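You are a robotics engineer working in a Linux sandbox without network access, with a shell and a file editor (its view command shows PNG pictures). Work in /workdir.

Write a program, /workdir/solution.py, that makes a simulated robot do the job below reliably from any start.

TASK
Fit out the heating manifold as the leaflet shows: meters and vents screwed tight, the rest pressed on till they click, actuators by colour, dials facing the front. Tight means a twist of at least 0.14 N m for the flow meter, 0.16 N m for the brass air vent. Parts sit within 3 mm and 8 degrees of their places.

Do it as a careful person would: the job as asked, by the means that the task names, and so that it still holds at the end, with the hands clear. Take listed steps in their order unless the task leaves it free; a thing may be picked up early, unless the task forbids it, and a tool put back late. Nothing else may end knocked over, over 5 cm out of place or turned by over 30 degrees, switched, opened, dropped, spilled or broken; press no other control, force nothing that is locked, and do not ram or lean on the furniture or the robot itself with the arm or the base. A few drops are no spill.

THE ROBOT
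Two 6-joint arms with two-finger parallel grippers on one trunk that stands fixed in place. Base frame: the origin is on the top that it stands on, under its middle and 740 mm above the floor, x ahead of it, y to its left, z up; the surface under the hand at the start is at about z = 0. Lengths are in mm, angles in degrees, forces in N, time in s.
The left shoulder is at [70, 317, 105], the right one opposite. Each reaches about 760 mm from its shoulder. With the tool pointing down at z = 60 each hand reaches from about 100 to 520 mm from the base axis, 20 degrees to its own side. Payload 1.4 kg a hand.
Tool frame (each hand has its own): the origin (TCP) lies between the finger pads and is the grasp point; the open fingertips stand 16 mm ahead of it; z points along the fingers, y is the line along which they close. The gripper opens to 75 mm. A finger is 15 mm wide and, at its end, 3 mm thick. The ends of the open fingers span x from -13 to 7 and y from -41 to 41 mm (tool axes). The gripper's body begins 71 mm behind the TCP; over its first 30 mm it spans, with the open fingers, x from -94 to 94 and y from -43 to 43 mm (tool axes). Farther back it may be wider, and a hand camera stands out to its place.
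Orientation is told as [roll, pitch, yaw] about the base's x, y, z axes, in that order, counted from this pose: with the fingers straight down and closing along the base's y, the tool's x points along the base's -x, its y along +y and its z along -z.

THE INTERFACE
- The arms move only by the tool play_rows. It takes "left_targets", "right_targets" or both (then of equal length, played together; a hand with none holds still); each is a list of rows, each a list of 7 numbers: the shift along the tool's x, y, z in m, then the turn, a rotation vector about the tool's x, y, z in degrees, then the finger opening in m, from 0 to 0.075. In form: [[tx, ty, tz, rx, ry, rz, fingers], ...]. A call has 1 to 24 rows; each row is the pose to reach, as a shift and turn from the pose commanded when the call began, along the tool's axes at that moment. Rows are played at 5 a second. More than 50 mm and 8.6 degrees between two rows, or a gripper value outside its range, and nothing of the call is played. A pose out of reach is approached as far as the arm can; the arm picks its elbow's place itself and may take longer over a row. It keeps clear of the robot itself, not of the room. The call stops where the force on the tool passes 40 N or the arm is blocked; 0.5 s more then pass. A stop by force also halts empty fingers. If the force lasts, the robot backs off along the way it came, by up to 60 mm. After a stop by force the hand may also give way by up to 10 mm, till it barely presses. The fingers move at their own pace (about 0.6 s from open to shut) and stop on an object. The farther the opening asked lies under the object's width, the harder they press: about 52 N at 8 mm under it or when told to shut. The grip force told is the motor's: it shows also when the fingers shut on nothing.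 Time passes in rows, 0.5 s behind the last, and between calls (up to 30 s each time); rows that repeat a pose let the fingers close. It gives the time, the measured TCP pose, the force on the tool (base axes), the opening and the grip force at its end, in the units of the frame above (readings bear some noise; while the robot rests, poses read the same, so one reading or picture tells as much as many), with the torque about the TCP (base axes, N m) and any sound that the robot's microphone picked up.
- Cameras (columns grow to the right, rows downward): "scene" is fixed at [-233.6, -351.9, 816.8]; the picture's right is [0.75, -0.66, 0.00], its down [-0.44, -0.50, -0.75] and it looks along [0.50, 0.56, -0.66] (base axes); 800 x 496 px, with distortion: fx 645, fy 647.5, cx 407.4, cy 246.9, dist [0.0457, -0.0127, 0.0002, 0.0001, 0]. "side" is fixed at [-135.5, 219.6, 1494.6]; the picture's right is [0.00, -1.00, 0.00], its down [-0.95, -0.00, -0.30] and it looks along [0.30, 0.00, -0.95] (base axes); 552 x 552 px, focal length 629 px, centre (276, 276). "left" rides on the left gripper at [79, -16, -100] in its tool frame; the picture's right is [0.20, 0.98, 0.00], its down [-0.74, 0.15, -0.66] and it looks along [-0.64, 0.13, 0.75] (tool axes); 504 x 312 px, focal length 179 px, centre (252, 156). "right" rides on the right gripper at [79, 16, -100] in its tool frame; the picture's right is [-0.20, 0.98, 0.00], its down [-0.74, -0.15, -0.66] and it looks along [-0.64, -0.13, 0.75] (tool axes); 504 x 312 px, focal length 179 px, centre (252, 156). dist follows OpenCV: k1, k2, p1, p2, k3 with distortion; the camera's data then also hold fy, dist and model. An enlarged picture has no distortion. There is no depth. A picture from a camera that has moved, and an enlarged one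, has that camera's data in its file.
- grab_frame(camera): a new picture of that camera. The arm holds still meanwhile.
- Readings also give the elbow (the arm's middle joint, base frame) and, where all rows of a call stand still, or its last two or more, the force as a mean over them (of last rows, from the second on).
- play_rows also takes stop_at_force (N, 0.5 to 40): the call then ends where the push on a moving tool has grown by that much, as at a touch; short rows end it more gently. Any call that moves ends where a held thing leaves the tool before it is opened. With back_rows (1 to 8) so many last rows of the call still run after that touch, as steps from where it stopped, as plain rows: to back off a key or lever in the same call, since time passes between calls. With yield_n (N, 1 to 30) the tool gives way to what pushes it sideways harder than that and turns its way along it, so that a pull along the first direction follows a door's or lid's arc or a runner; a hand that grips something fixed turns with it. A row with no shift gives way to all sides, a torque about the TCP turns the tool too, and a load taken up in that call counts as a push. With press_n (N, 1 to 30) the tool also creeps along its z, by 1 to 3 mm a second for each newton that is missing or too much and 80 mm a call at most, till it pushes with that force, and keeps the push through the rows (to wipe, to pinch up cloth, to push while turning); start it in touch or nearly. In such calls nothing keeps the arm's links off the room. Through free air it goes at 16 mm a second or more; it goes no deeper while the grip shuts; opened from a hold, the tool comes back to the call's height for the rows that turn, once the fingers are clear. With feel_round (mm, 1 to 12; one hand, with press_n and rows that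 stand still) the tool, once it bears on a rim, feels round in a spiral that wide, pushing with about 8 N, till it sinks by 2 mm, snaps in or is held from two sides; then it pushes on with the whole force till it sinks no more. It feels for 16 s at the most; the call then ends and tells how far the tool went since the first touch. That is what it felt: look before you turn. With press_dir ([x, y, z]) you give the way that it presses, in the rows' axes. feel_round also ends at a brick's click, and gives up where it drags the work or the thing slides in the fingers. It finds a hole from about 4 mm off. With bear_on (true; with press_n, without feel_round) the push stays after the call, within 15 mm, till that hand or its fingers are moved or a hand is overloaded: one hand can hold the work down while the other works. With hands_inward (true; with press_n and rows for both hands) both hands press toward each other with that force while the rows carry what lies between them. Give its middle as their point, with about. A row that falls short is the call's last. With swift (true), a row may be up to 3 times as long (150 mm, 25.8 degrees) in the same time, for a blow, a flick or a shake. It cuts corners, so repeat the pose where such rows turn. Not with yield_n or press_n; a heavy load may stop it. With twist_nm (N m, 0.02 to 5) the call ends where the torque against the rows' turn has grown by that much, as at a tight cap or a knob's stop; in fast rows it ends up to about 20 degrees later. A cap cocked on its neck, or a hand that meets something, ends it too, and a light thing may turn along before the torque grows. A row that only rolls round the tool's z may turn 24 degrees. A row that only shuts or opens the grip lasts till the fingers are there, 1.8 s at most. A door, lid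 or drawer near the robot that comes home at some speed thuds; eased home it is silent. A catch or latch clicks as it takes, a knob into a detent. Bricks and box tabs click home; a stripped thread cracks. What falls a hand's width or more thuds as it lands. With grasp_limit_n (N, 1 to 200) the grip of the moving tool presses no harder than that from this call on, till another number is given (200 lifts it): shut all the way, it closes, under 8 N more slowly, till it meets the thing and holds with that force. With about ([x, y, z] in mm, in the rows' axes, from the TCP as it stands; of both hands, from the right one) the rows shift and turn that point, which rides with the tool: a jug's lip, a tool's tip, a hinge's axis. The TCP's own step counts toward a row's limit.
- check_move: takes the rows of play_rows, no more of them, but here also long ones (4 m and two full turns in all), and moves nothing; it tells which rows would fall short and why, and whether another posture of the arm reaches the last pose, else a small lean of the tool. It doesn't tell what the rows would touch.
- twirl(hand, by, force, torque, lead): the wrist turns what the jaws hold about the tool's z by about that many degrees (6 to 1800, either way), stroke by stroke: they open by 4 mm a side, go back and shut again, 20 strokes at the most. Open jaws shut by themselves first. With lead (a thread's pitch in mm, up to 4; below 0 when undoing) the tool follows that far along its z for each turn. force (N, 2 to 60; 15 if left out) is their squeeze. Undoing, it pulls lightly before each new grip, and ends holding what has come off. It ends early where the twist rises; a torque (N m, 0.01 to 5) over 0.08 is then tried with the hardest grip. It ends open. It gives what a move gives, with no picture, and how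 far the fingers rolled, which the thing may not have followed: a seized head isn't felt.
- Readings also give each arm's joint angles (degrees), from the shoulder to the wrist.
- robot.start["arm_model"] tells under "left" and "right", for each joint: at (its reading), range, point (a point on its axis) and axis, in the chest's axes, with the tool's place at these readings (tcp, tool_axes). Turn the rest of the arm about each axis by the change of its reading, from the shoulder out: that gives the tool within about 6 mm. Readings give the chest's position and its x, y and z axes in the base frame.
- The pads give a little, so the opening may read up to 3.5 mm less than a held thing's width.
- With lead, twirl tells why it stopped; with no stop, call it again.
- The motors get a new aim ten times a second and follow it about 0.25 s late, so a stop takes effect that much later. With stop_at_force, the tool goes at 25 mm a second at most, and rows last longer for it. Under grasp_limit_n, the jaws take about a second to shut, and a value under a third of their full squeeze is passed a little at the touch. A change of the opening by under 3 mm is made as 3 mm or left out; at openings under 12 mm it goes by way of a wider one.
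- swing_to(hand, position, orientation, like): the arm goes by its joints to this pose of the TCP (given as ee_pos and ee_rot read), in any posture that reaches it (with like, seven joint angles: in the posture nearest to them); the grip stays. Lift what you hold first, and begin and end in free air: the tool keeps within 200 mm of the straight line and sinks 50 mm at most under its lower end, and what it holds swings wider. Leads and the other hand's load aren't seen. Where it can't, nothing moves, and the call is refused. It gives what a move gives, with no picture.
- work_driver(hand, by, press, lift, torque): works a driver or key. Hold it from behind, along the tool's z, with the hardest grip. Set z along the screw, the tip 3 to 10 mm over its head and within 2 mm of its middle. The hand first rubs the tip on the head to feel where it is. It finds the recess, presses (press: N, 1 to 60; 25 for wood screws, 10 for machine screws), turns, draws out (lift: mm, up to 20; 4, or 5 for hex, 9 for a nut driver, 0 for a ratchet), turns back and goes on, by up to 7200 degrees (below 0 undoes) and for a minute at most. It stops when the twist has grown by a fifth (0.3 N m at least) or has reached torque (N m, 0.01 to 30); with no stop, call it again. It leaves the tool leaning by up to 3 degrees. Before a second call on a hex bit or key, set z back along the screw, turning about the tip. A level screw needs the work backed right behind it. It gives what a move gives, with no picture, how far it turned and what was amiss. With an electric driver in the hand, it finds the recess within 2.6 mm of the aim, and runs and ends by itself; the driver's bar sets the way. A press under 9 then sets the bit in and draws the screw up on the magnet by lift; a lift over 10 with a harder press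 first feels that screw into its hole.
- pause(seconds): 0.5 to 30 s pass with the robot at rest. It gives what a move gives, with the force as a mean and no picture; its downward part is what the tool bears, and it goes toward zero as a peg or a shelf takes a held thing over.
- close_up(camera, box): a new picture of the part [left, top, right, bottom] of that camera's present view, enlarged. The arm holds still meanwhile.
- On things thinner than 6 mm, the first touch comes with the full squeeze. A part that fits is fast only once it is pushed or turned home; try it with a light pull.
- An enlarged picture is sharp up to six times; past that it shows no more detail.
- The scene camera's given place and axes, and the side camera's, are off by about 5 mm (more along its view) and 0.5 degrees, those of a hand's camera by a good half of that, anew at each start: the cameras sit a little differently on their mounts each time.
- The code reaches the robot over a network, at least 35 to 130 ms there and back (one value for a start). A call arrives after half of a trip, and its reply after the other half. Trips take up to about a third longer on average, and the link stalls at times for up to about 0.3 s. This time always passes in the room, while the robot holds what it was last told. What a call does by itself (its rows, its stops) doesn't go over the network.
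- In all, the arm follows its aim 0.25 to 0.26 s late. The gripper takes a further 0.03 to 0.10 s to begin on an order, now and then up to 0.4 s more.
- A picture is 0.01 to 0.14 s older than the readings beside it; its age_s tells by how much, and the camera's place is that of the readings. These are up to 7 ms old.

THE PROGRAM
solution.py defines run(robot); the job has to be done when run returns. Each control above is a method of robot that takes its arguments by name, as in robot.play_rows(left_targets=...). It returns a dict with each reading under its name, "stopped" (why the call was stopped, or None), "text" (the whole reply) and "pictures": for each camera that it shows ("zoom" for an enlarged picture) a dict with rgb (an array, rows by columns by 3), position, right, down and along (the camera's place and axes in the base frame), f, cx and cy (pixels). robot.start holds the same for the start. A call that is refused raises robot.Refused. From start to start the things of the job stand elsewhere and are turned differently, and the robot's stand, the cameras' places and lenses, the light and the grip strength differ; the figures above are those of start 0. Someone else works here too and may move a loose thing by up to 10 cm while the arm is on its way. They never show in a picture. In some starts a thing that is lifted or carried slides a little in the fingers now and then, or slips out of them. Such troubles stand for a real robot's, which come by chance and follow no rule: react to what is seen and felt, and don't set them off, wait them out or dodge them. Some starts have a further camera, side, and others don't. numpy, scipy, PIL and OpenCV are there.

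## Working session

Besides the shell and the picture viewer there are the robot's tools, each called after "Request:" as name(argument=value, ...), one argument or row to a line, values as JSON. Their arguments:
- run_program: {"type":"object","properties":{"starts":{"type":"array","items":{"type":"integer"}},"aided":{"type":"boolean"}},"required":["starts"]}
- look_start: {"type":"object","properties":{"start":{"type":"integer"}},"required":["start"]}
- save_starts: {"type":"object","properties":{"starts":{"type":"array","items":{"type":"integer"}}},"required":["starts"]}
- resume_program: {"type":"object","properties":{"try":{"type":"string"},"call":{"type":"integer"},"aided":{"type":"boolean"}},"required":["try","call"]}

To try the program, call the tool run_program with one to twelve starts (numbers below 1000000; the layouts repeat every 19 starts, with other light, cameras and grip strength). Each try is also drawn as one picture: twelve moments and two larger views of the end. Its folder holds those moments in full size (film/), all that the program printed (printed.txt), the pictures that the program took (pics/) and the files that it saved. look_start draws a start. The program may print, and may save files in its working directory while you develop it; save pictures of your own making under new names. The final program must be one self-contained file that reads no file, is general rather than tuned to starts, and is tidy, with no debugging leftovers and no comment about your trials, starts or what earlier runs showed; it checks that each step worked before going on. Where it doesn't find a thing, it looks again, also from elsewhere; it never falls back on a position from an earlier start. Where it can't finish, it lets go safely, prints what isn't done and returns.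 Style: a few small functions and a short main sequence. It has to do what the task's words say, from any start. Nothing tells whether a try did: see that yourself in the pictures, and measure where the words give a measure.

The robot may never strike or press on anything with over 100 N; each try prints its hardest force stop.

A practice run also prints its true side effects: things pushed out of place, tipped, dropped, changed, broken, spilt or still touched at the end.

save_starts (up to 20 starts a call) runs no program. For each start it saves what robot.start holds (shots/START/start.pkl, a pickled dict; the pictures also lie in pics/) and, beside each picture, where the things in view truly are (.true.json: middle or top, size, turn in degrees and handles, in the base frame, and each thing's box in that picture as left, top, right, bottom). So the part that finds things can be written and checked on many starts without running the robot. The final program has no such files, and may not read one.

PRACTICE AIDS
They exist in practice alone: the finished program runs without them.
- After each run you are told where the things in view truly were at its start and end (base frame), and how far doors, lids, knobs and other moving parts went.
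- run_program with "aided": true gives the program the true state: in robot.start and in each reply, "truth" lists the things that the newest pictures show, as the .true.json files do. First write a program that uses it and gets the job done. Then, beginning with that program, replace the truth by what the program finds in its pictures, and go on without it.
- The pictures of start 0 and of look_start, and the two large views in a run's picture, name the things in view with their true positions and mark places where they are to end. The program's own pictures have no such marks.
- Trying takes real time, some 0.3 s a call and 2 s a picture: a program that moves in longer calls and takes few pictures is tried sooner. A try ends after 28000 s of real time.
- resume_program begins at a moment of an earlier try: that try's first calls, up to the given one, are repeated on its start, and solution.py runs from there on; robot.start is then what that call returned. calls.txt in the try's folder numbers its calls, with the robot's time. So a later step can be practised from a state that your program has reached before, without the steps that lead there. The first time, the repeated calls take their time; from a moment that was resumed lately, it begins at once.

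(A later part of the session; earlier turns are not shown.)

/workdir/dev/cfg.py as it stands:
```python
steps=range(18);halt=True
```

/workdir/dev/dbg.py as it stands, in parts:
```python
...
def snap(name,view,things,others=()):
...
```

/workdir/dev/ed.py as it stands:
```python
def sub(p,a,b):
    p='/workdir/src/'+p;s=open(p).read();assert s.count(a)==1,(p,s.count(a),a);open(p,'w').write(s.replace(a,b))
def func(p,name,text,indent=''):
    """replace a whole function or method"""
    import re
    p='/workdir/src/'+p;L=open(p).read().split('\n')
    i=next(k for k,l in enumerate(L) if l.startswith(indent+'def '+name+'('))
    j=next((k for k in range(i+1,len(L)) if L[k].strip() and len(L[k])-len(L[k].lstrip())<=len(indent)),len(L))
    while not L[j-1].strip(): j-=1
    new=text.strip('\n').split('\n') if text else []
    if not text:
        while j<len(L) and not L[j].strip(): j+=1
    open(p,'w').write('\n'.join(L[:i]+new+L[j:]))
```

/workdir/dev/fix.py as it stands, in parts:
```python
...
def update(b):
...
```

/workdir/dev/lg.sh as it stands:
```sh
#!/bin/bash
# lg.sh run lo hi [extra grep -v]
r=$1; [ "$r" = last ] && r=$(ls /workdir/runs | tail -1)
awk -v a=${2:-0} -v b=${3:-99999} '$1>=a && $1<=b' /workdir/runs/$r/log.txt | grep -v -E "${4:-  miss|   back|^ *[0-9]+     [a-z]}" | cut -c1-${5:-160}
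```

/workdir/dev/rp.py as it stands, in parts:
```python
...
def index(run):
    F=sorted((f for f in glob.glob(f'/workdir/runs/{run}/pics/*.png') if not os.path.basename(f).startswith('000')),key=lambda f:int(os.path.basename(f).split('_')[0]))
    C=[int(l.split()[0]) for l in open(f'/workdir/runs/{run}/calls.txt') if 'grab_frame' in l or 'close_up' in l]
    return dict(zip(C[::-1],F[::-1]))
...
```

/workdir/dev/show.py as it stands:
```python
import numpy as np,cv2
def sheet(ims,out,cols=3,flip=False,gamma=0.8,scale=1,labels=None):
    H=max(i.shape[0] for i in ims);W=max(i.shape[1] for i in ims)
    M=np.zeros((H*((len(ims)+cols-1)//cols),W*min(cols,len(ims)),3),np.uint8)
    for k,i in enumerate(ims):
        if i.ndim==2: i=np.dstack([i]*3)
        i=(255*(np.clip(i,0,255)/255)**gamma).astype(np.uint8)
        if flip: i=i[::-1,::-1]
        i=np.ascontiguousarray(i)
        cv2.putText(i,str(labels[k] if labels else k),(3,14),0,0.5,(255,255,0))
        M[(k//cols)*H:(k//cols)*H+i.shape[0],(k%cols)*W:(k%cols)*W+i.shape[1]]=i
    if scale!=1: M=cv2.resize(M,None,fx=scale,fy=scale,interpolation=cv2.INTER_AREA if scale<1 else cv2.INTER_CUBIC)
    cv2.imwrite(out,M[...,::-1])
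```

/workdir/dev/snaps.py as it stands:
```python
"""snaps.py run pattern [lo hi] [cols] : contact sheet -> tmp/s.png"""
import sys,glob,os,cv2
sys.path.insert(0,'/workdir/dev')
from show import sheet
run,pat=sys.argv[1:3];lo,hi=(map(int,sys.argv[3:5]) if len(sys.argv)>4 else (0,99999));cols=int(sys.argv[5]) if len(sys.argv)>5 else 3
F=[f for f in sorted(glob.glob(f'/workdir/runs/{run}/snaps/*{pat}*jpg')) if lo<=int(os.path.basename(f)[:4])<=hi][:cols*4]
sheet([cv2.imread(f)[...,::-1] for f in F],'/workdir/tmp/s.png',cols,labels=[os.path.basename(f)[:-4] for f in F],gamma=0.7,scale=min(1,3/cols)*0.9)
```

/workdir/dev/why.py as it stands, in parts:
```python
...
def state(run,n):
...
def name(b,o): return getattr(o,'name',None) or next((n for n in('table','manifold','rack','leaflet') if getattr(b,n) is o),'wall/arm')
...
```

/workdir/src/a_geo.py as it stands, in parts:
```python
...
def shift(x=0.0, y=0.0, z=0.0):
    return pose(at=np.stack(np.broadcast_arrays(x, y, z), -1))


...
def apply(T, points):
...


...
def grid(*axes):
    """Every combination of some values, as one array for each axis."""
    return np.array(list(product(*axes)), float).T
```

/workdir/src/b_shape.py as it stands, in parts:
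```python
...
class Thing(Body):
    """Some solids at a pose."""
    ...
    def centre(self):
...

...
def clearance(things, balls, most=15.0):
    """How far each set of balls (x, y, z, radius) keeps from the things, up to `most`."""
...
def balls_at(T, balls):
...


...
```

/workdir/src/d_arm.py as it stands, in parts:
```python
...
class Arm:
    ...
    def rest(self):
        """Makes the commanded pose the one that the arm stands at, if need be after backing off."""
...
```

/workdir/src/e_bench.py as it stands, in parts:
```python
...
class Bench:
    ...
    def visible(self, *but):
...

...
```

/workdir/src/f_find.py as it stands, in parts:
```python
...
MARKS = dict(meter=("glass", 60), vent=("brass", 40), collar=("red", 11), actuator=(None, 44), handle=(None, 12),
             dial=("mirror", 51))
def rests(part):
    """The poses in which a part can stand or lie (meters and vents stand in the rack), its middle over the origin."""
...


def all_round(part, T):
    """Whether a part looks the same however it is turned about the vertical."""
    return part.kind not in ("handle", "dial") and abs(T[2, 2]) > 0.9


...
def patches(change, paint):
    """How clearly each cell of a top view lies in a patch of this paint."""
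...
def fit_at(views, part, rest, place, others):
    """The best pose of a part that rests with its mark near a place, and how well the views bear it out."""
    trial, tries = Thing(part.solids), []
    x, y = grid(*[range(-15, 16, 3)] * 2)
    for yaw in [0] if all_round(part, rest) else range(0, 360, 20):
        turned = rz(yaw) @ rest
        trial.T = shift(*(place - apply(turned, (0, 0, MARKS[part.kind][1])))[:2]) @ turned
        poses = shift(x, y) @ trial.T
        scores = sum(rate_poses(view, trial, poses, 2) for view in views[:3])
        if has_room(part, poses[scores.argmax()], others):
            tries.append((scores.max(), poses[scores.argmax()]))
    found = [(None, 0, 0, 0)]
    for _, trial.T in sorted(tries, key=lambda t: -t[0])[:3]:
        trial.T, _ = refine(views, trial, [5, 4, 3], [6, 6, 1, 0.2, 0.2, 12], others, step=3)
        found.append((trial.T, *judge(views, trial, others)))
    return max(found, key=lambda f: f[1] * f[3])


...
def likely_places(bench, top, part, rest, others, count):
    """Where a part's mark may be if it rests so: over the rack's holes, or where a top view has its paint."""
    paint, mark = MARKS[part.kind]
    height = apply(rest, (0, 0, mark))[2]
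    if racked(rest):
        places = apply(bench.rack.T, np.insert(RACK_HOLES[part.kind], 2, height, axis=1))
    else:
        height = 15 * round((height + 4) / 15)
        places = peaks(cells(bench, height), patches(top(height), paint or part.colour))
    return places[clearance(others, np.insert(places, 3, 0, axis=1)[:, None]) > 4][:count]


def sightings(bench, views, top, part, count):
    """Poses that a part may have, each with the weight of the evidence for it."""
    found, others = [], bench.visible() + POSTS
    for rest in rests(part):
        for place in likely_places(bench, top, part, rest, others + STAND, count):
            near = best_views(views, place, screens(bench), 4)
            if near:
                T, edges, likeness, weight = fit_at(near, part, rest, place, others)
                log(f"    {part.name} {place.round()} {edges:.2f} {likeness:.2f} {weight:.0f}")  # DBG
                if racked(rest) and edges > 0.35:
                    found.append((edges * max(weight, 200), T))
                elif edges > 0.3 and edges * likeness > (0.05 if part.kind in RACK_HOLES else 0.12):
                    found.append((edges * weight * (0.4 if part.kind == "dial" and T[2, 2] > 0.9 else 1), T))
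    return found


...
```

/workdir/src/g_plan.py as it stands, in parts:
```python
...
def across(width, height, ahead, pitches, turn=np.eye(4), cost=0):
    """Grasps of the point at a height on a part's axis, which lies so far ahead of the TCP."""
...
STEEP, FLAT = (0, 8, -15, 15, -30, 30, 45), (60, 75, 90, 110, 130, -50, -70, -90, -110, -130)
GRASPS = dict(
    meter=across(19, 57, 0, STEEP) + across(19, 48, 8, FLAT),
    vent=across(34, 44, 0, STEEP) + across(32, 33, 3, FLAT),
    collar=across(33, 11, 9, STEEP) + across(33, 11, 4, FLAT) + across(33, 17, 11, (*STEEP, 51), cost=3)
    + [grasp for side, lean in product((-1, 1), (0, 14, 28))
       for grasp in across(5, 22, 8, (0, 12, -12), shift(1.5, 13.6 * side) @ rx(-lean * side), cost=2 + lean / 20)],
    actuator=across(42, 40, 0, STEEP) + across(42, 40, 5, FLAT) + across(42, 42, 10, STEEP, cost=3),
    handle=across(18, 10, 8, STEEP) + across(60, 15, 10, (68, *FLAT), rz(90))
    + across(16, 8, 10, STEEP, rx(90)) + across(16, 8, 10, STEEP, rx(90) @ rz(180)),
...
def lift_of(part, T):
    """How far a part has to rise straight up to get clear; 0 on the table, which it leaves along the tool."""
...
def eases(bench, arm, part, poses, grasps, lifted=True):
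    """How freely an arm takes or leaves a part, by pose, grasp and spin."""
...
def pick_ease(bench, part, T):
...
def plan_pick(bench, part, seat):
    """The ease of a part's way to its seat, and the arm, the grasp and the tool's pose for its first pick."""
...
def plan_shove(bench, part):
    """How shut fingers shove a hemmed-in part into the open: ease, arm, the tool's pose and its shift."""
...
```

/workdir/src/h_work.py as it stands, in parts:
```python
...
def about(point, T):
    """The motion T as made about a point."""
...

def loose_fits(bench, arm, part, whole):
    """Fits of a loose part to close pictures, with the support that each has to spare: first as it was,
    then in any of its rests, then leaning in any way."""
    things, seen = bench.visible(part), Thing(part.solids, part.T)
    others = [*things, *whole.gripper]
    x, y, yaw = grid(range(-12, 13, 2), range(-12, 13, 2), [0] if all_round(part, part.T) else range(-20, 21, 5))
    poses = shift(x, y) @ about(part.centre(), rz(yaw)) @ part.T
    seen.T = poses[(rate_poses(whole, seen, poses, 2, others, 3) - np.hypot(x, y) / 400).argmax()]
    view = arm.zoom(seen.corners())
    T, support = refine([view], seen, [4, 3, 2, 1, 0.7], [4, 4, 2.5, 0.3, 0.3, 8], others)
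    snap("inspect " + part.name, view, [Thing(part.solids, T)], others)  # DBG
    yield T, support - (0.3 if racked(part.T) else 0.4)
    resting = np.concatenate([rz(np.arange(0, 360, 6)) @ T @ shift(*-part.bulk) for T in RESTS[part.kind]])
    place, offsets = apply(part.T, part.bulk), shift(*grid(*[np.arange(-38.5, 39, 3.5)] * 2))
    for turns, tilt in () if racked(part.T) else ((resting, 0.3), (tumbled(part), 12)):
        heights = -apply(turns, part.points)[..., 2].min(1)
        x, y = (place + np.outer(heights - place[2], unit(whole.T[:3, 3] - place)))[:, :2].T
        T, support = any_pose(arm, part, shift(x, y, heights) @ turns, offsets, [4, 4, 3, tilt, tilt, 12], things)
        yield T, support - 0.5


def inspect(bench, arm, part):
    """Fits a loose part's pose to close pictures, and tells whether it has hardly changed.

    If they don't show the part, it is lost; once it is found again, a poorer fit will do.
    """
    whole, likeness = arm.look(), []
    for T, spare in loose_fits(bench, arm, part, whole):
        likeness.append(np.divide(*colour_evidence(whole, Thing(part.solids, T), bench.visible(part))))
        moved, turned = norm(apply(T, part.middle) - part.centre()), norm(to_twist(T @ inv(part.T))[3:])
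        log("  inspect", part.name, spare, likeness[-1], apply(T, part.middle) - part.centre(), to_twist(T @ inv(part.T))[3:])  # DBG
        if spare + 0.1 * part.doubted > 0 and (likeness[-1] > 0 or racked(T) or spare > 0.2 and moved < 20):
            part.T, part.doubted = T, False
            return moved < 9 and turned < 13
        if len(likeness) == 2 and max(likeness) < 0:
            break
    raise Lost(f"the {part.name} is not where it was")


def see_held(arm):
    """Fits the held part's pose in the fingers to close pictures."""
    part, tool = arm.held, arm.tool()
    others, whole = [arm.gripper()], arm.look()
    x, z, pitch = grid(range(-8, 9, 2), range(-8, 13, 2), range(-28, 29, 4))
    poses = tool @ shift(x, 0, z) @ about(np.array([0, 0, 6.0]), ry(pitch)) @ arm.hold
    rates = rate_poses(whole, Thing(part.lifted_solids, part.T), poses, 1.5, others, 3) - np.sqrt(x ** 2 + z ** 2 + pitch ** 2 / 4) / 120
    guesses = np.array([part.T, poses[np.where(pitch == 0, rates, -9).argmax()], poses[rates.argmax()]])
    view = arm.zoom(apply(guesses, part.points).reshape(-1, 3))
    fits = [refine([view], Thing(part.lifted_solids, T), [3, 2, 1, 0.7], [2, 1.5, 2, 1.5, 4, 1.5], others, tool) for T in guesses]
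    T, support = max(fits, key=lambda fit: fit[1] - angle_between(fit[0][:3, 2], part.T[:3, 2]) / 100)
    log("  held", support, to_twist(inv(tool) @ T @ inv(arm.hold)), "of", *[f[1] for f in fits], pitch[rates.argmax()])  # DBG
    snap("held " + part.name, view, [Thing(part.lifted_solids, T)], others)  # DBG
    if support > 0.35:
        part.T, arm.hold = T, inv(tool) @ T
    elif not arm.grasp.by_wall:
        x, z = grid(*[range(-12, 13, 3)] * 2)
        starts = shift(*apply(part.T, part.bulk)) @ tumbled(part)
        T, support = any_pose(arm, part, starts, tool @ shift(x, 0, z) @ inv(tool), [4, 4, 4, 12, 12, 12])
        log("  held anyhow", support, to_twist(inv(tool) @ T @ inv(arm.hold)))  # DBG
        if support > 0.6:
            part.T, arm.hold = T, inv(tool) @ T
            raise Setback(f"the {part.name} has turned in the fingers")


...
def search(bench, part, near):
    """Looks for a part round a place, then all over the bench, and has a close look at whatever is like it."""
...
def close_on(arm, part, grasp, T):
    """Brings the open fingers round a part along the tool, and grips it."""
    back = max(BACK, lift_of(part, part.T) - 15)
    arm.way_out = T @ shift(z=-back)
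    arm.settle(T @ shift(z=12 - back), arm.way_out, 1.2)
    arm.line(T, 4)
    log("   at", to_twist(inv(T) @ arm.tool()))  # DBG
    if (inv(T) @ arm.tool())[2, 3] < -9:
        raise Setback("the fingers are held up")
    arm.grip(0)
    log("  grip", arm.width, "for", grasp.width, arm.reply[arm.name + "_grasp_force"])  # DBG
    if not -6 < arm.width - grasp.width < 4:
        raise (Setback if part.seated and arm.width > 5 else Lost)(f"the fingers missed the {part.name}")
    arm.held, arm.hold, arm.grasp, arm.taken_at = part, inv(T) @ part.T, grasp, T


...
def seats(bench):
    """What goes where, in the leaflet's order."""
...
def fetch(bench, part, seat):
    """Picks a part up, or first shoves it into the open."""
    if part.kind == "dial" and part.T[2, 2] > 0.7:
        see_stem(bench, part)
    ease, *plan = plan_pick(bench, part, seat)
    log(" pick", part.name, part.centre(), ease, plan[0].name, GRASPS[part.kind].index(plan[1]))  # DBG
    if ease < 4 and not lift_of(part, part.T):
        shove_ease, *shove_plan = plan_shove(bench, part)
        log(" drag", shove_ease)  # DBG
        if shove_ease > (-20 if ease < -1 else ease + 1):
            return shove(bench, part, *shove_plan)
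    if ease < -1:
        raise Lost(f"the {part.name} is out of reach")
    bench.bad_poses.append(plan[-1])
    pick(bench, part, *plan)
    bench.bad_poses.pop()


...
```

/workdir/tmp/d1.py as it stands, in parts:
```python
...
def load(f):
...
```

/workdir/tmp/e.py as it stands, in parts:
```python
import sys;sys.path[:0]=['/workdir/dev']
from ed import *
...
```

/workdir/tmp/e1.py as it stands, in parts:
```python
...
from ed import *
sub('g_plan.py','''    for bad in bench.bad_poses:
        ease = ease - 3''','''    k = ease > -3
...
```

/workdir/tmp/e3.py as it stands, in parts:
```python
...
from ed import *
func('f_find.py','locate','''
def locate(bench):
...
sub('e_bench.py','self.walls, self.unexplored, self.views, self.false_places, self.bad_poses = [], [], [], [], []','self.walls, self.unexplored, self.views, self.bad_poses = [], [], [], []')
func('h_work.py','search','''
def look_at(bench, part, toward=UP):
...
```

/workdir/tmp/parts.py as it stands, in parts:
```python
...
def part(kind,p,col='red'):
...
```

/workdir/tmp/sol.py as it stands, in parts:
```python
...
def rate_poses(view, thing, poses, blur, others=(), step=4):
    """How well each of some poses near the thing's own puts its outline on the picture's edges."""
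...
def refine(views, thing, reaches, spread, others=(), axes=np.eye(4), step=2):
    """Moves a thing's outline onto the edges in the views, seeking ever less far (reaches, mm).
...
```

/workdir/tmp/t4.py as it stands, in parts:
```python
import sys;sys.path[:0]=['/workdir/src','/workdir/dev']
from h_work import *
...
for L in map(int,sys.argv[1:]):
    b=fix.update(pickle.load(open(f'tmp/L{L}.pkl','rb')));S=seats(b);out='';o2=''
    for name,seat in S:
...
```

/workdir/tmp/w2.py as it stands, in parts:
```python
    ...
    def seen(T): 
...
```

```bash
cd /workdir; cat src/e_bench.py
```

```text
from d_arm import *
# ---------------------------------------------------------------- the bench

RNG = np.random.default_rng(0)
KIT = ([("meter", None)] * 4 + [("collar", None)] * 4 + [("vent", None)] * 2 + [("actuator", c) for c in ZONES]
       + [("handle", "red"), ("handle", "blue")] + [("dial", None)] * 2)
LANDMARKS = box((0, 90), (-160, -40, 80, 220), (50, 120))


class Part(Thing):
    """A part of the kit. Its pose is None while its place is unknown."""

    def __init__(self, kind, colour):
        super().__init__(part_solids(kind, colour))
        self.kind, self.colour, self.balls = kind, colour, filling(self.solids)
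        self.lifted_solids = part_solids("collar in the air") if kind == "collar" else self.solids
        self.bulk = np.array([0, 0, dict(dial=51, handle=8).get(kind, self.middle[2])])
        self.seated = self.fitted = self.doubted = False
        self.name = f"{colour} {kind}" if colour else kind


class Bench:
    """All that is known of the workplace."""

    def __init__(self, robot):
        self.robot, self.sounds = robot, []
        self.arms = [Arm(robot, name, self.sounds) for name in ("left", "right")]
        self.manifold, self.parts = Thing(bar_solids(0) + bar_solids(1)), [Part(*entry) for entry in KIT]
        self.table = block((-200, 900), (-1200, 1200), (-60, -5))
        self.leaflet, self.rack = Thing(LEAFLET), Thing(RACK)
        self.walls, self.unexplored, self.views, self.bad_poses = [], [], [], []

    def visible(self, *but):
        return [t for t in (self.manifold, self.leaflet, self.rack, *self.parts) if t.T is not None and t not in but]

    def obstacles(self, arm, but=None, parked=True):
        return [self.table, *self.walls, *self.unexplored, *self.visible(but),
                *(other.hull(PARKED if parked else other.q) for other in self.arms if other is not arm)]

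    def overview(self):
        picture = self.robot.grab_frame(camera="scene")["pictures"]["scene"]
        return View(picture, camera_pose(picture))

    def travel(self, arm, goal):
        """Takes an arm to a posture through free air."""
        if not np.isfinite(goal).all():
            raise Setback("a pose is out of reach")
        arm.withdraw()
        for other in self.arms:
            if other is not arm and norm(other.aim - PARKED) > 1 and norm(goal - PARKED) > 1:
                self.park(other)
        arm.local, arm.lead = np.eye(4), np.zeros(6)
        things, start, rise = self.obstacles(arm, arm.held, False), arm.aim, np.array([0, -1, 0, 0, 0, 0])
        routes = [[start + a * rise, (start + goal + (a + b) * rise) / 2, goal + b * rise]
                  for a, b in sorted(product((0, 10, 22, 36), repeat=2), key=sum)]
        best = (-np.inf,)
        for k in range(300):
            route = routes[k] if k < len(routes) else best[2] + RNG.normal(0, 12, (3, 6)) * (RNG.random((3, 1)) < 0.5)
            route = np.clip(route, np.minimum(LOWEST + 3, np.minimum(start, goal)), np.maximum(HIGHEST - 3, goal))
            best = max(best, (*route_margins(arm, things, [start, *route, goal]), route), key=lambda b: b[0])
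            if best[0] > -4:
                break
        log("   route", k, *best[:2]) if k > 15 else 0  # DBG
        if best[1] < -3:
            raise Setback("there is no free way")
        arm.play([*np.repeat(best[2], (2, 1, 2), 0), goal, goal, goal])

    def park(self, arm):
        self.travel(arm, PARKED)

    def lookouts(self, arm):
        """Postures high above the bench from which the hand camera looks down on it."""
        q = RNG.uniform((-95, -45, 25, -20, 40, -108), (95, 60, 150, 83, 140, 108), (80000, 6))
        cameras = arm.camera(q)
        q = q[(cameras[:, 2, 2] < -0.2) & (cameras[:, 2, 3] > 200) & (cameras[:, 2, 3] < 400)][:8000]
        gaps = clearance(self.obstacles(arm), arm.balls(q, 75), 30)
        return q[(gaps >= 30) & (arm.self_gaps(q, 75) > 20) & (reserve(q) > 2)]


def route_margins(arm, things, route):
    """How much more room a route has than it should have, and than it must have; its ends may be tight."""
    path = np.r_[[route[0]], arm.spaced(route, 20, 6)]
    load = balls_at(arm.hold, arm.held.balls) if arm.held else np.zeros((0, 4))
    gaps = np.min([clearance(things, arm.balls(path, arm.opening, load), 30),
                   arm.self_gaps(path, arm.opening) + 6, outreach(path) - 30], 0)
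    gone = np.r_[0, np.cumsum(norm(np.diff(arm.tool(path)[:, :3, 3], axis=0), axis=1))]
    from_ends = np.array([gone, gone[-1] - gone])
    should, must = (gaps - np.minimum((np.minimum(gaps[[0, -1]], least)[:, None] + 0.15 * from_ends).min(0), most)
                    for least, most in ((30, 28), (3, 10)))
    return should.min() + np.minimum(should, 0).mean(), must.min()


def in_sight(arm, postures, points):
    """How far the camera is from each point in each posture; endless where the point is out of the picture or behind the hand."""
    whole = arm.view(arm.lens)
    in_camera = apply(inv(arm.camera(postures)), points)
    pixels = whole.pixels(in_camera)
    u, v = np.moveaxis(pixels - whole.centre, -1, 0)
    free = whole.shows(pixels, 25) & (in_camera[..., 2] > 50) & (v < np.maximum(-40, 0.75 * abs(u) - 85))
    return np.where(free, norm(in_camera, axis=-1), np.inf)


def unlike(postures, q):
    return norm((postures - q) * (1, 1.5, 1, 1, 1, 0.5), axis=1)


def find_manifold(bench):
    view, manifold, best = bench.overview(), bench.manifold, (-1, None)
    for middle in range(-375, 376, 150):
        manifold.T = shift(290, middle)
        x, y, yaw = grid(range(210, 380, 5), range(middle - 75, middle + 75, 5), range(-12, 13, 3))
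        poses = shift(x, y) @ rz(yaw)
        scores = rate_poses(view, manifold, poses, 1.5, step=6)
        best = max(best, (scores.max(), poses[scores.argmax()]), key=lambda b: b[0])
    manifold.T = best[1]
    T, _ = refine([view], manifold, [6, 4, 3], [10, 10, 0.5, 0.05, 0.05, 3])
    manifold.T = shift(*T[:2, 3]) @ rz(heading(T[:3, 0]))
    bench.walls = [block(*sides, manifold.T) for sides in (
        ((430, 900), (-1500, 900), (0, 900)), ((-900, 900), (670, 1100), (0, 900)), ((0, 900), (-1500, -550), (-90, 55)))]
    bench.unexplored = [block((-900, 900), (-1500, 1500), (-500, 160)), block((200, 900), (-1500, 20), (-500, 270), manifold.T)]
    log("manifold", round(best[0], 2), round(_, 2), manifold.T[:2, 3])  # DBG
    return view


def sight_manifold(bench, view, doubt):
    """The camera's pose as the manifold in a view tells it, or None; the view's own may be `doubt` degrees off."""
    seen = Thing(bench.manifold.solids, bench.manifold.T)
    angles = np.arange(-doubt, doubt + 0.1, 1)
    a, b, c = grid(angles, angles, angles[::3])
    poses = view.T @ rx(a) @ ry(b) @ rz(c) @ inv(view.T) @ seen.T
    seen.T = poses[rate_poses(view, seen, poses, 3, view.gripper).argmax()]
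    T, support = refine([view], seen, [12, 10, 8, 6, 4, 3, 2], [30] * 3 + [6] * 3, view.gripper, step=4)
    log("  sight", round(support, 2), to_twist(inv(view.T) @ bench.manifold.T @ inv(T) @ view.T))  # DBG
    return bench.manifold.T @ inv(T) @ view.T if support > 0.45 else None


def fit_error(arm, postures, cameras, points):
    """Sets the arm's error so that its camera is at the poses found."""
    goal = apply(inv(cameras), points)

    def misfit(error):
        arm.error = error
        now = apply(inv(arm.camera(postures)), points)
        return np.r_[(unit(now) - unit(goal)).ravel() * 200, error / ERROR_SPREAD]

    arm.error = least_squares(misfit, arm.error, loss="soft_l1", x_scale=ERROR_SPREAD).x
    log("  fit", np.sqrt((misfit(arm.error)[:-18].reshape(len(postures), -1) ** 2).mean(1)).round(2))  # DBG


def calibrate(bench, arm, count=10):
    """Looks at the manifold from postures that differ widely, to learn how the arm differs from its readings."""
    points, pool = apply(bench.manifold.T, LANDMARKS), bench.lookouts(arm)
    worth = np.minimum(250 / in_sight(arm, pool, points), 1).mean(1)
    pool, worth = pool[worth > 0.5 * worth.max()], worth[worth > 0.5 * worth.max()]
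    looks, postures, cameras, novelty = [], [], [], np.full(len(pool), 300.0)
    while len(postures) < count and len(looks) < 2 * count:
        q = pool[(novelty * worth).argmax()]
        novelty = np.minimum(novelty, unlike(pool, q))
        with suppress(Setback):
            bench.travel(arm, q)
        looks.append((arm.look(), arm.q))
        camera = sight_manifold(bench, looks[-1][0], 12 if len(postures) < 3 else 6)
        if camera is not None:
            postures.append(arm.q)
            cameras.append(camera)
            fit_error(arm, np.array(postures), np.array(cameras), points)
    bench.park(arm)
    for view, q in looks:
        view.T, view.gripper[0].T = arm.camera(q), arm.tool(q)
        bench.views.append(view)
    return len(postures) >= count // 2
```

```bash
cd /workdir; python - <<'E'
import glob,re
for f in sorted(glob.glob('runs/0[45]*/log.txt')):
    L=open(f).read().split('\n')
    if sum('== ' in l for l in L)<8: continue
    out=[];kind=None
    for i,l in enumerate(L):
        m=re.search(r'== (.*)',l)
        if m: kind=m[1]
        if 'SETBACK' in l and 'left the tool' in l or 'SETBACK' in l and 'held thing' in l:
            prev=[x for x in L[max(0,i-14):i] if re.search('deliver|push|lowered|grip|turn|down',x)][-1].split()[1]
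            pk=next((x for x in reversed(L[:i]) if ' pick ' in x),'');pk=re.search(r'\[(.*?)\]',pk)[1].split()
            nx=next((x for x in L[i:i+400] if ' pick ' in x or '== ' in x),'');m=re.search(r'pick .*\[(.*?)\] (\S+)',nx)
            out.append(f"{kind.split()[-1]}@{prev} r{re.search(r'row (\d+)',l)[1]} {round(float(pk[0]))},{round(float(pk[1]))}->"+(','.join(str(round(float(v))) for v in m[1].split())+f' e{float(m[2]):.0f}' if m else 'none'))
    print(f[5:-8],'; '.join(out[:5])) if out else print(f[5:-8],end=' | ')
E
```

```text
043_start19 | 043_start20 | 043_start22 | 043_start23 | 044_start19 | 044_start21 | 044_start22 | 044_start24 | 045_start25 | 045_start26 | 045_start27 | 045_start28 actuator@deliver r11 373,168->411,201,22 e6; actuator@deliver r5 462,58->456,109,21 e7; dial@deliver r4 474,-482->482,-457,7 e8
045_start29 | 045_start31 | 052_start51 | 052_start52 actuator@deliver r8 448,301->420,204,25 e8; actuator@deliver r4 436,103->518,93,28 e6Traceback (most recent call last):
  File "<stdin>", line 10, in <module>
IndexError: list index out of range
```

```bash
cd /workdir; cat > dev/slips.py <<'E'
import glob,re,sys
for f in sorted(glob.glob(f'/workdir/runs/{sys.argv[1]}*/log.txt')):
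    L=open(f).read().split('\n');name=f.split('/')[-2]
    if sum('== ' in l for l in L)<8: continue
    out=[];kind=None
    for i,l in enumerate(L):
        m=re.search(r'== (.*)',l)
        if m: kind=m[1]
        if 'SETBACK' in l and 'held thing' in l:
            prev=[x for x in L[:i] if re.search('deliver|push|lowered|grip|turn|down',x)][-1].split()[1]
            pk=next((x for x in reversed(L[:i]) if ' pick ' in x),'');pk=re.search(r'\[(.*?)\]',pk)[1].split()
            nx=next((x for x in L[i:i+400] if ' pick ' in x or '== ' in x),'');m=re.search(r'pick .*\[(.*?)\] (\S+)',nx)
            out.append(f"{l.split()[0]} {kind.split()[-1]}@{prev} {round(float(pk[0]))},{round(float(pk[1]))}->"+(','.join(str(round(float(v))) for v in m[1].split())+f' e{float(m[2]):.0f}' if m else 'none'))
    print('\n'+name,'; '.join(out[:5])) if out else print(name[9:],end=' ')
E
python dev/slips.py 05
```

```text
51 
052_start52 957 actuator@deliver 448,301->420,204,25 e8; 1140 actuator@deliver 436,103->518,93,28 e6

052_start58 894 actuator@turned 337,526->337,526,23 e-103
60 61 
052_start65 1050 actuator@deliver 126,579->58,764,24 e7
53 54 
057_start55 755 collar@deliver 208,276->150,588,10 e8; 1247 actuator@deliver 288,600->278,592,31 e12
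56 
057_start77 1115 actuator@deliver 438,572->188,929,26 e7; 1173 actuator@deliver 271,672->247,651,24 e7
79 101 
058_start105 1043 actuator@deliver 142,689->458,608,30 e3

058_start110 1223 actuator@deliver 393,195->337,238,22 e7; 1490 dial@deliver 530,-237->506,-95,9 e9; 1671 dial@push 102,-399->353,-192,8 e-102
111 
058_start113 1223 actuator@grip 400,236->398,236,28 e7

058_start96 902 actuator@deliver 184,64->none
```

```bash
cd /workdir; cat > tmp/t8.py <<'E'
"""routes from random free places: t8.py name-index rest layouts..."""
import sys;sys.path[:0]=['/workdir/src','/workdir/dev']
from h_work import *
import pickle,fix,time
k,r=int(sys.argv[1]),int(sys.argv[2]);rng=np.random.default_rng(1)
for L in map(int,sys.argv[3:]):
    b=fix.update(pickle.load(open(f'tmp/L{L}.pkl','rb')));S=seats(b)
    for name,seat in S[:k]:
        p=next(p for p in b.parts if p.name==name and not p.fitted);p.T=seat;p.fitted=p.seated=True
    name,seat=S[k];p=next(p for p in b.parts if p.name==name and not p.fitted);out='';c=p.centre() if p.T is not None else seat[:3,3]
    for n in range(6):
        while True:
            x,y=c[:2]+rng.normal(0,140,2);T=shift(x,y)@rz(rng.uniform(0,360))@rests(p)[r]
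            if x>40 and clearance([*b.visible(p),*b.walls,*STAND],balls_at(T,p.balls)[None])[0]>2: break
        p.T=T;e,a,g,_=plan_pick(b,p,seat);out+=f' | {x:4.0f},{y:4.0f} {max(e,-9):3.0f} g{GRASPS[p.kind].index(g):<2d}'
        if e<0: out+=f' pk{max(pick_ease(b,p,T),-9):.0f} sh{max(plan_shove(b,p)[0],-20):.0f}'
    print(f'{L:2d}',out,flush=True)
E
(python tmp/t8.py 11 2 0 1 3 6 > tmp/o1.txt & python tmp/t8.py 11 2 10 15 16 18 > tmp/o2.txt; wait); cat tmp/o1.txt tmp/o2.txt
```

```text
 0  |  434, 848   2 g16 |  203, 860   2 g16 |  310, 814   2 g16 |  427, 737   2 g16 |  283, 710   2 g16 |  469, 739   2 g16
 1  |  273, 771   2 g16 |  323, 837   2 g16 |  475, 735   1 g16 |  406, 822  -9 g11 pk-9 sh-1 |  287, 797   2 g16 |  369, 820  -9 g11 pk-9 sh-0
 3  |  252, 373   3 g16 |  368, 176   3 g16 |  252, 413   3 g16 |  451, 288   3 g16 |  279, 298   3 g16 |  185, 135   3 g16
 6  |  254, 308   2 g16 |  278, 162   2 g16 |  428, 302   1 g16 |  230, 275   2 g16 |  306, 239   2 g16 |  440, 258   2 g16
10  |  509, 800   2 g16 |  278, 811   2 g16 |  385, 766   2 g16 |  502, 689   2 g16 |  544, 690   2 g16 |  422, 866  -9 g11 pk-9 sh-0
15  |  208, 265   2 g16 |  291, 251   2 g16 |  171, 225   2 g16 |  253, 249   2 g16 |  196, 319  -1 g16 pk-1 sh7 |  312, 121   2 g16
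16  |  224, 259   2 g16 |  250, 143   2 g16 |  157, -20   2 g16 |  229, 168   2 g16 |  252,  22   2 g16 |  330, 261   2 g16
18  |  103, 525   2 g16 |  419, 567   2 g16 |  143, 664   2 g16 |  220, 540   2 g16 |  376, 663   2 g16 |  297, 504   2 g16
```

```bash
cd /workdir; cat > tmp/e.py <<'E'
import sys;sys.path[:0]=['/workdir/dev']
from ed import *
sub('g_plan.py',"across(42, 42, 10, STEEP, cost=3),","across(42, 42, 10, STEEP, cost=3)\n    + across(42, 17, 5, (110, 130, -110, -130), cost=2),")
sub('f_find.py','''def all_round(part, T):''','''def mark_of(part, rest):
    """The paint by which a part that rests so is known from above, and how far up its axis that lies."""
    paint, along = MARKS[part.kind]
    return ("mirror", 8) if part.kind == "actuator" and rest[2, 2] < -0.9 else (paint or part.colour, along)


def all_round(part, T):''')
sub('f_find.py',"apply(turned, (0, 0, MARKS[part.kind][1])))[:2])","apply(turned, (0, 0, mark_of(part, rest)[1])))[:2])")
sub('f_find.py',"    paint, mark = MARKS[part.kind]\n","    paint, mark = mark_of(part, rest)\n")
sub('f_find.py',"patches(top(height), paint or part.colour))","patches(top(height), paint))")
sub('f_find.py','''found.append((edges * weight * (0.4 if part.kind == "dial" and T[2, 2] > 0.9 else 1), T))''',
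 '''rare = T[2, 2] < -0.9 or part.kind == "dial" and T[2, 2] > 0.9
                    found.append((edges * weight * (0.4 if rare else 1), T))''')
sub('h_work.py','''    x, y, yaw = grid(range(-12, 13, 2), range(-12, 13, 2), [0] if all_round(part, part.T) else range(-20, 21, 5))
    poses = shift(x, y) @ about(part.centre(), rz(yaw)) @ part.T
    seen.T = poses[(rate_poses(whole, seen, poses, 2, others, 3) - np.hypot(x, y) / 400).argmax()]
''','''    turn = 0 if all_round(part, part.T) else 180 if part.kind == "dial" and abs(part.T[2, 0]) > 0.9 else 20
    x, y, yaw = grid(range(-12, 13, 2), range(-12, 13, 2), range(-turn, turn + 1, 5))
    poses = shift(x, y) @ about(apply(part.T, part.bulk), rz(yaw)) @ part.T
    seen.T = poses[(rate_poses(whole, seen, poses, 2, others, 3) - np.hypot(x, y) / 400 - 0.02 * (abs(yaw) > 20)).argmax()]
''')
sub('h_work.py',"if not -6 < arm.width - grasp.width < 4:","if not -6 < arm.width - grasp.width < 3:")
sub('h_work.py','''    snap("held " + part.name''','''    log("  stem rate", stem_rate(view, part, T, others)) if part.kind == "dial" else 0  # DBG
    snap("held " + part.name''')
sub('h_work.py','''    snap("inspect " + part.name''','''    log("  stem rate", stem_rate(view, part, T, others)) if part.kind == "dial" else 0  # DBG
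    snap("inspect " + part.name''')
sub('h_work.py','''def loose_fits(''','''def stem_rate(view, dial, T, others):
    """How well a view bears out a dial's stem alone, as its round head fits at any turn."""
    return refine([view], Thing(dial.solids[3:], T), [1, 0.7], [0.5] * 6, [Thing(dial.solids[:3], T), *others], step=1)[1]


def loose_fits(''')
E
python tmp/e.py; python tmp/t8.py 11 2 1 10; ls runs/058_start96/states | sed -n '/^09/p;/^10/p'; ls runs/058_start110/states | sed -n '/^16/p';  ls runs/058_start105/states | sed -n '/^1[01]/p'; grep -n "^ *100[0-3]" runs/058_start96/calls.txt | cut -c1-120
```

```text
 1  |  431, 922  -9 g11 pk-9 sh-5 |  200, 934   2 g16 |  307, 888   2 g16 |  423, 811  -1 g27 pk3 sh5 |  279, 784   2 g16 |  466, 812   1 g16
10  |  422, 866  -9 g11 pk-9 sh2 |  401, 715   2 g16 |  553, 613   2 g16 |  484, 700   2 g16 |  447, 698   2 g16 |  390, 768   2 g16
1002_green_actuator.pkl
1634_dial.pkl
1646_dial.pkl
1013_yellow_actuator.pkl
1026_yellow_actuator.pkl
1039_yellow_actuator.pkl
1135_yellow_actuator.pkl
1000:1000 2027.2 s play_rows
1001:1001 2027.3 s grab_frame
1002:1002 2031.5 s play_rows
1003:1003 2034.3 s play_rows
```

```bash
cd /workdir; cat > tmp/e.py <<'E'
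import sys;sys.path[:0]=['/workdir/dev']
from ed import *
sub('h_work.py',"    if ease < 4 and not lift_of(part, part.T):","    if ease < max(4 - 0.6 * len(bench.bad_poses), -1) and not lift_of(part, part.T):")
E
python tmp/e.py; cat > tmp/t9.py <<'E'
import sys;sys.path[:0]=['/workdir/dev']
from why import *
b=state('058_start96',1002);p=next(p for p in b.parts if p.name=='green actuator');p.T=shift(173,122)@rests(p)[2]
E=np.array([eases(b,a,p,[p.T],GRASPS['actuator'])[0] for a in b.arms]).max(2);print(E.round(0).clip(-9))
print(plan_pick(b,p,seats(b)[10][1])[0])
E
python tmp/t9.py; echo "steps=[10];halt=True;states=['/workdir/runs/058_start96/states/1002_green_actuator.pkl']" > dev/cfg.py
```

```text
1002_green_actuator.pkl
[[-9. -9. -9. -9. -9. -9. -9. -9. -9. -9. -9. -9. -9. -9. -9. -9.  5. -9. -9. -9. -9. -9. -9. -9. -9. -1. -9.  9.]
 [-9. -9. -9. -9. -9. -9. -9. -9. -9. -9. -9. -9. -9. -9. -9. -9.  7. -9. -9. -9. -9. -9. -9. -9. -9. -9. -9.  9.]]
1.7687728986806188
```

Request:
resume_program(
  try="058_start96",
  call=1002,
)

```text
start 96: the program ran to its end; ended at 2627 s after 285 calls; force stops 0; side effects: none; picture: runs/059_start96/film.png
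truly, at the start (base frame, mm): flow meter middle [313.0, 130.0, 53.0], turned -107.0 degrees; flow meter middle [294.0, 67.0, 53.0], turned -107.0 degrees; flow meter middle [274.0, 4.0, 53.0], turned -107.0 degrees; flow meter middle [374.0, 111.0, 53.0], turned -107.0 degrees; red locking collar middle [296.0, 691.0, 11.0], turned -148.0 degrees; red locking collar middle [125.0, 426.0, 11.0], turned 54.0 degrees; red locking collar middle [226.0, 485.0, 11.0], turned -59.0 degrees; red locking collar middle [186.0, 767.0, 11.0], turned -169.0 degrees; brass air vent middle [355.0, 48.0, 52.0], turned -107.0 degrees; brass air vent middle [336.0, -15.0, 52.0], turned -107.0 degrees; green actuator middle [322.0, 517.0, 26.0], turned -56.0 degrees; yellow actuator middle [384.0, 804.0, 21.0], turned -3.0 degrees; purple actuator middle [445.0, 557.0, 21.0], turned 51.0 degrees; orange actuator middle [448.0, 659.0, 26.0], turned -78.0 degrees; red valve handle middle [536.0, 404.0, 9.0], turned -78.0 degrees; blue valve handle middle [87.0, 620.0, 9.0], turned -126.0 degrees
truly, at the end (base frame, mm): flow meter middle [285.0, 260.0, 121.0], turned -11.0 degrees; flow meter middle [285.0, 360.0, 121.0], turned -70.0 degrees; flow meter middle [285.0, 410.0, 121.0], turned -30.0 degrees; flow meter middle [285.0, 310.0, 121.0], turned -38.0 degrees; red locking collar middle [285.0, 310.0, 95.0], turned 154.0 degrees; red locking collar middle [285.0, 410.0, 95.0], turned 130.0 degrees; red locking collar middle [285.0, 360.0, 95.0], turned 64.0 degrees; red locking collar middle [285.0, 260.0, 95.0], turned 103.0 degrees; brass air vent middle [285.0, 194.0, 120.0], turned -81.0 degrees; brass air vent middle [375.0, 194.0, 160.0], turned -69.0 degrees;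 green actuator middle [375.0, 410.0, 156.0], turned -41.0 degrees; yellow actuator middle [384.0, 804.0, 21.0], turned -3.0 degrees; purple actuator middle [445.0, 557.0, 21.0], turned 51.0 degrees; orange actuator middle [448.0, 659.0, 26.0], turned -78.0 degrees; red valve handle middle [536.0, 404.0, 9.0], turned -78.0 degrees; blue valve handle middle [87.0, 620.0, 9.0], turned -126.0 degrees
steps 1 [] calls 1287 cpu 39 ['1002 the green actuator has not been seen', '1150 the green actuator is not where it was']
```

```bash
cd /workdir; bash dev/lg.sh last 1000 1300 '  miss|   back|route|   at|push' | cut -c1-130; python dev/snaps.py 059_start96 "inspect|any" 1002 1230 4
```

```text
1002 == green actuator
1002 !! SETBACK the green actuator has not been seen
1028     green actuator [108. 556.  45.] 0.00 0.00 0
1028     green actuator [ 99. 574.  30.] 0.00 0.00 0
1028     green actuator [368. 752.  45.] 0.00 0.00 0
1028     green actuator [108. 565.  45.] 0.00 0.00 0
1028     green actuator [-56.  76.  45.] 0.00 0.00 0
1028     green actuator [370.  32.  45.] 0.00 0.00 0
1028     green actuator [428. 608.  45.] 0.00 0.00 0
1028     green actuator [ 298. -127.   45.] 0.22 0.15 79
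1107     green actuator [ 83. 592.  45.] 0.00 0.00 0
1107     green actuator [ 86. 598.  30.] 0.00 0.00 0
1107     green actuator [368. 785.  45.] 0.00 0.00 0
1107     green actuator [ 80. 589.  45.] 0.00 0.00 0
1107     green actuator [-33. 472.  45.] 0.00 0.00 0
1107     green actuator [-56.  52.  45.] 0.00 0.00 0
1107     green actuator [ -56. -185.   45.] 0.00 0.00 0
1107     green actuator [  8. 979.  45.] 0.00 0.00 0
1107     green actuator [-51. 247.  45.] 0.00 0.00 0
1107     green actuator [-58. 901.  45.] 0.00 0.00 0
1107     green actuator [-56. -38.  45.] 0.00 0.00 0
1107     green actuator [175.  98.  45.] 0.66 0.57 501
1107     green actuator [ 619. -244.   45.] 0.00 0.00 0
1107     green actuator [ 559. -244.   45.] 0.00 0.00 0
1107   maybe green actuator [169. 106.  25.] 131.40
1111   inspect green actuator 0.36 0.82 [5.7 2.  0.3] [ 0.1 -0.1 -0.1]
1111  pick green actuator [174.5 108.4  25.2] 1.73 right 16
1111  drag 9.03
1115   inspect green actuator 0.15 0.03 [-2.1  1.6  0.2] [-0.1  0.2  0.6]
1125   inspect green actuator 0.26 0.42 [-5.  17.9 -1. ] [-0.1  0.2  1.1]
1125  pick green actuator [119.2  90.1  24.3] 1.68 right 16
1125  drag 9.34
1130   inspect green actuator 0.25 0.67 [-1.8 -1.9  0.6] [ 0.2  0.1 -1.1]
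1142   inspect green actuator 0.31 0.61 [-2.4 -1.5 -0.3] [0.2 0.1 0. ]
1142  pick green actuator [117.2  55.3  24.6] 1.70 right 16
1148   inspect green actuator 0.19 -0.26 [-3.6 -6.1  0.7] [ 0.  -0.  -3.2]
1150   inspect green actuator 0.18 -0.26 [-3.3 -6.1  0.8] [-0.2 -0.5  7.6]
1150 !! SETBACK the green actuator is not where it was
1176     green actuator [ 93. 550.  45.] 0.00 0.00 0
1176     green actuator [ 90. 571.  30.] -0.01 -0.63 -747
1176     green actuator [ 90. 550.  45.] 0.00 0.00 0
1176     green actuator [347. 734.  45.] 0.00 0.00 0
1176     green actuator [ 661. -318.   45.] 0.00 0.00 0
1176     green actuator [364. -97.  45.] 0.00 0.00 0
1176     green actuator [124.  46.  45.] 0.67 0.70 442
1176     green actuator [693. 267.  45.] 0.05 0.15 48
1176   maybe green actuator [117.  54.  26.] 117.89
1179   inspect green actuator 0.45 0.88 [-4.3 -1.7  0.6] [-0.  -0.   0.3]
1179  pick green actuator [112.2  52.   26.3] 1.63 right 16
1184   inspect green actuator 0.36 -0.16 [ 3.2 -4.1 -0.6] [ 0.1 -0.   0.7]
1192   grip 40.70 for 42 53.20
1195   held 0.84 [-0.1  0.2  1.5  0.1 -1.  -0.2] of 0.84 0.79 0.76 -8.00
1195  deliver 1.99 [ 185.5 -114.4   21. ]
1198   held 0.93 [ 0.7  0.2 -1.4  0.1 -1.4 -0.1] of 0.84 0.84 0.93 -4.00
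1203   down [-2.7 -2.8  1.   0.8 -1.  -0. ]
1205  pick green actuator [ 209.3 -127.    21. ] 8.23 right 14
1209   inspect green actuator 0.59 0.63 [ 2.6 -0.4  1.2] [-0.  -0.   0.3]
1217   grip 40.70 for 42 52.30
1220   held 0.84 [-0.2  0.1  0.3 -0.  -0.1 -0. ] of 0.84 0.84 0.84 0.00
1220  deliver 8.68 [ 234.  -127.4   21. ]
1224   held 0.80 [ 0.   0.   0.  -0.1  0.3 -0. ] of 0.80 0.80 0.80 0.00
1229   down [ 0.5 -1.   0.2  0.1 -0.1 -0.3]
1231  pick green actuator [ 207.8 -126.5   21. ] 10.20 left 7
1237   inspect green actuator 0.50 0.83 [ 8.   7.1 -1.8] [ 0.  -0.   0.4]
1237  pick green actuator [ 215.8 -119.4   19.2] 10.20 left 7
1241   inspect green actuator 0.54 0.84 [ 2.   0.6 -0.4] [ 0.  -0.2  0.2]
1247   grip 40.50 for 42 53.00
1250   held 0.98 [-4.3 -0.1  5.1 -0.1  1.3  0.1] of 0.98 0.98 0.98 4.00
1250  deliver 10.64 [372.6 395.9 128.8]
1256   seat 0.89 [-2.9  1.   0.2]
1258   held 0.59 [ 2.1 -0.1  1.5  0.1  1.  -0.2] of 0.59 0.59 0.57 4.00
1263   lowered [ 0.2  1.1 10.3] tilt 0.76 [-2.9, -1.9, 3.0]
1268   rests [0.5 0.3 2.3]
1274   seat 0.90 [-0.9  0.5  1.9]
1280   grip 40.30 for 42 52.40
1282   ! play_rows heard: snapTraceback (most recent call last):
  File "/workdir/dev/snaps.py", line 7, in <module>
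    sheet([cv2.imread(f)[...,::-1] for f in F],'/workdir/tmp/s.png',cols,labels=[os.path.basename(f)[:-4] for f in F],gamma=0.7,scale=min(1,3/cols)*0.9)
    ~~~~~^^^^^^^^^^^^^^^^^^^^^^^^^^^^^^^^^^^^^^^^^^^^^^^^^^^^^^^^^^^^^^^^^^^^^^^^^^^^^^^^^^^^^^^^^^^^^^^^^^^^^^^^^^^^^^^^^^^^^^^^^^^^^^^^^^^^^^^^^^^^^^^
  File "/workdir/dev/show.py", line 3, in sheet
    H=max(i.shape[0] for i in ims);W=max(i.shape[1] for i in ims)
ValueError: max() iterable argument is empty
```

View /workdir/tmp/s.png

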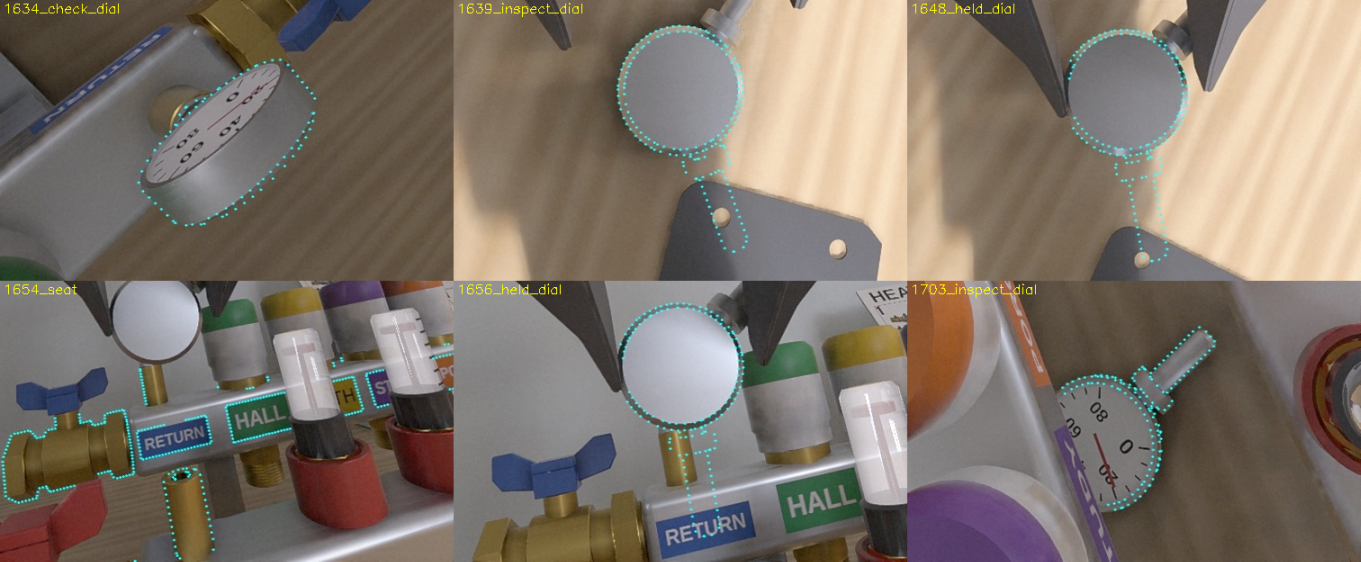

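```bash
cd /workdir; cat dev/snaps.py; python dev/snaps.py 059_start96 "inspect" 1002 1200 4
```

```text
"""snaps.py run pattern [lo hi] [cols] : contact sheet -> tmp/s.png"""
import sys,glob,os,cv2
sys.path.insert(0,'/workdir/dev')
from show import sheet
run,pat=sys.argv[1:3];lo,hi=(map(int,sys.argv[3:5]) if len(sys.argv)>4 else (0,99999));cols=int(sys.argv[5]) if len(sys.argv)>5 else 3
F=[f for f in sorted(glob.glob(f'/workdir/runs/{run}/snaps/*{pat}*jpg')) if lo<=int(os.path.basename(f)[:4])<=hi][:cols*4]
sheet([cv2.imread(f)[...,::-1] for f in F],'/workdir/tmp/s.png',cols,labels=[os.path.basename(f)[:-4] for f in F],gamma=0.7,scale=min(1,3/cols)*0.9)
```

View /workdir/tmp/s.png

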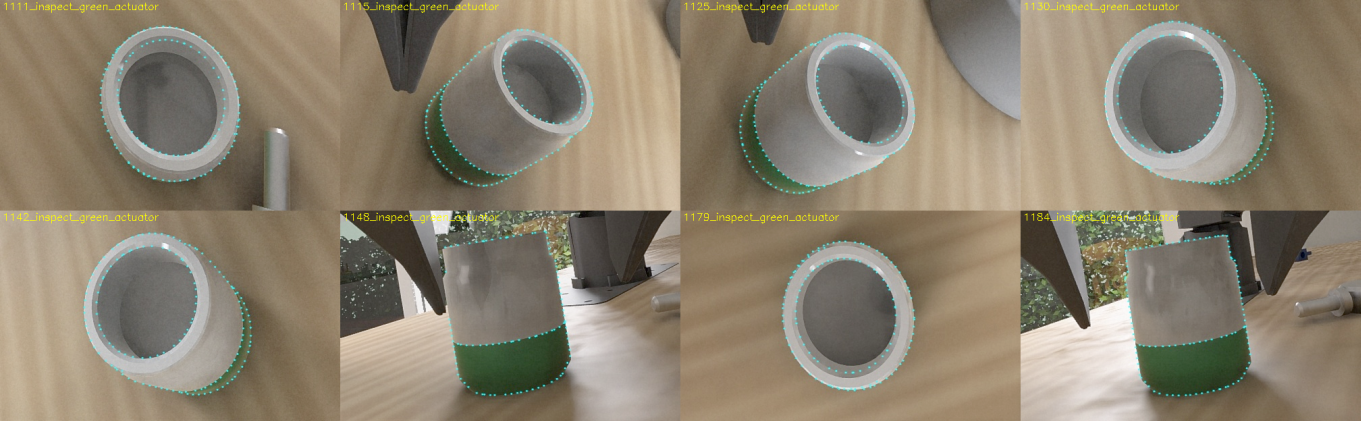

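```bash
cd /workdir; cat > tmp/e.py <<'E'
import sys;sys.path[:0]=['/workdir/dev']
from ed import *
sub('h_work.py',"spare > 0.2 and moved < 20","spare > 0.15 and moved < 20")
sub('f_find.py',"    return places[clearance(others, np.insert(places, 3, 0, axis=1)[:, None]) > 4][:count]",
 "    return places[(clearance(others, np.insert(places, 3, 0, axis=1)[:, None]) > 4) & (places[:, 0] > -20)][:count]")
E
python tmp/e.py; echo "steps=[11,17];halt=True;states=['/workdir/runs/058_start105/states/1135_yellow_actuator.pkl']" > dev/cfg.py; sed -i 's/steps=\[11,17\]/steps=[11]/' dev/cfg.py
```

```text
(no output)
```

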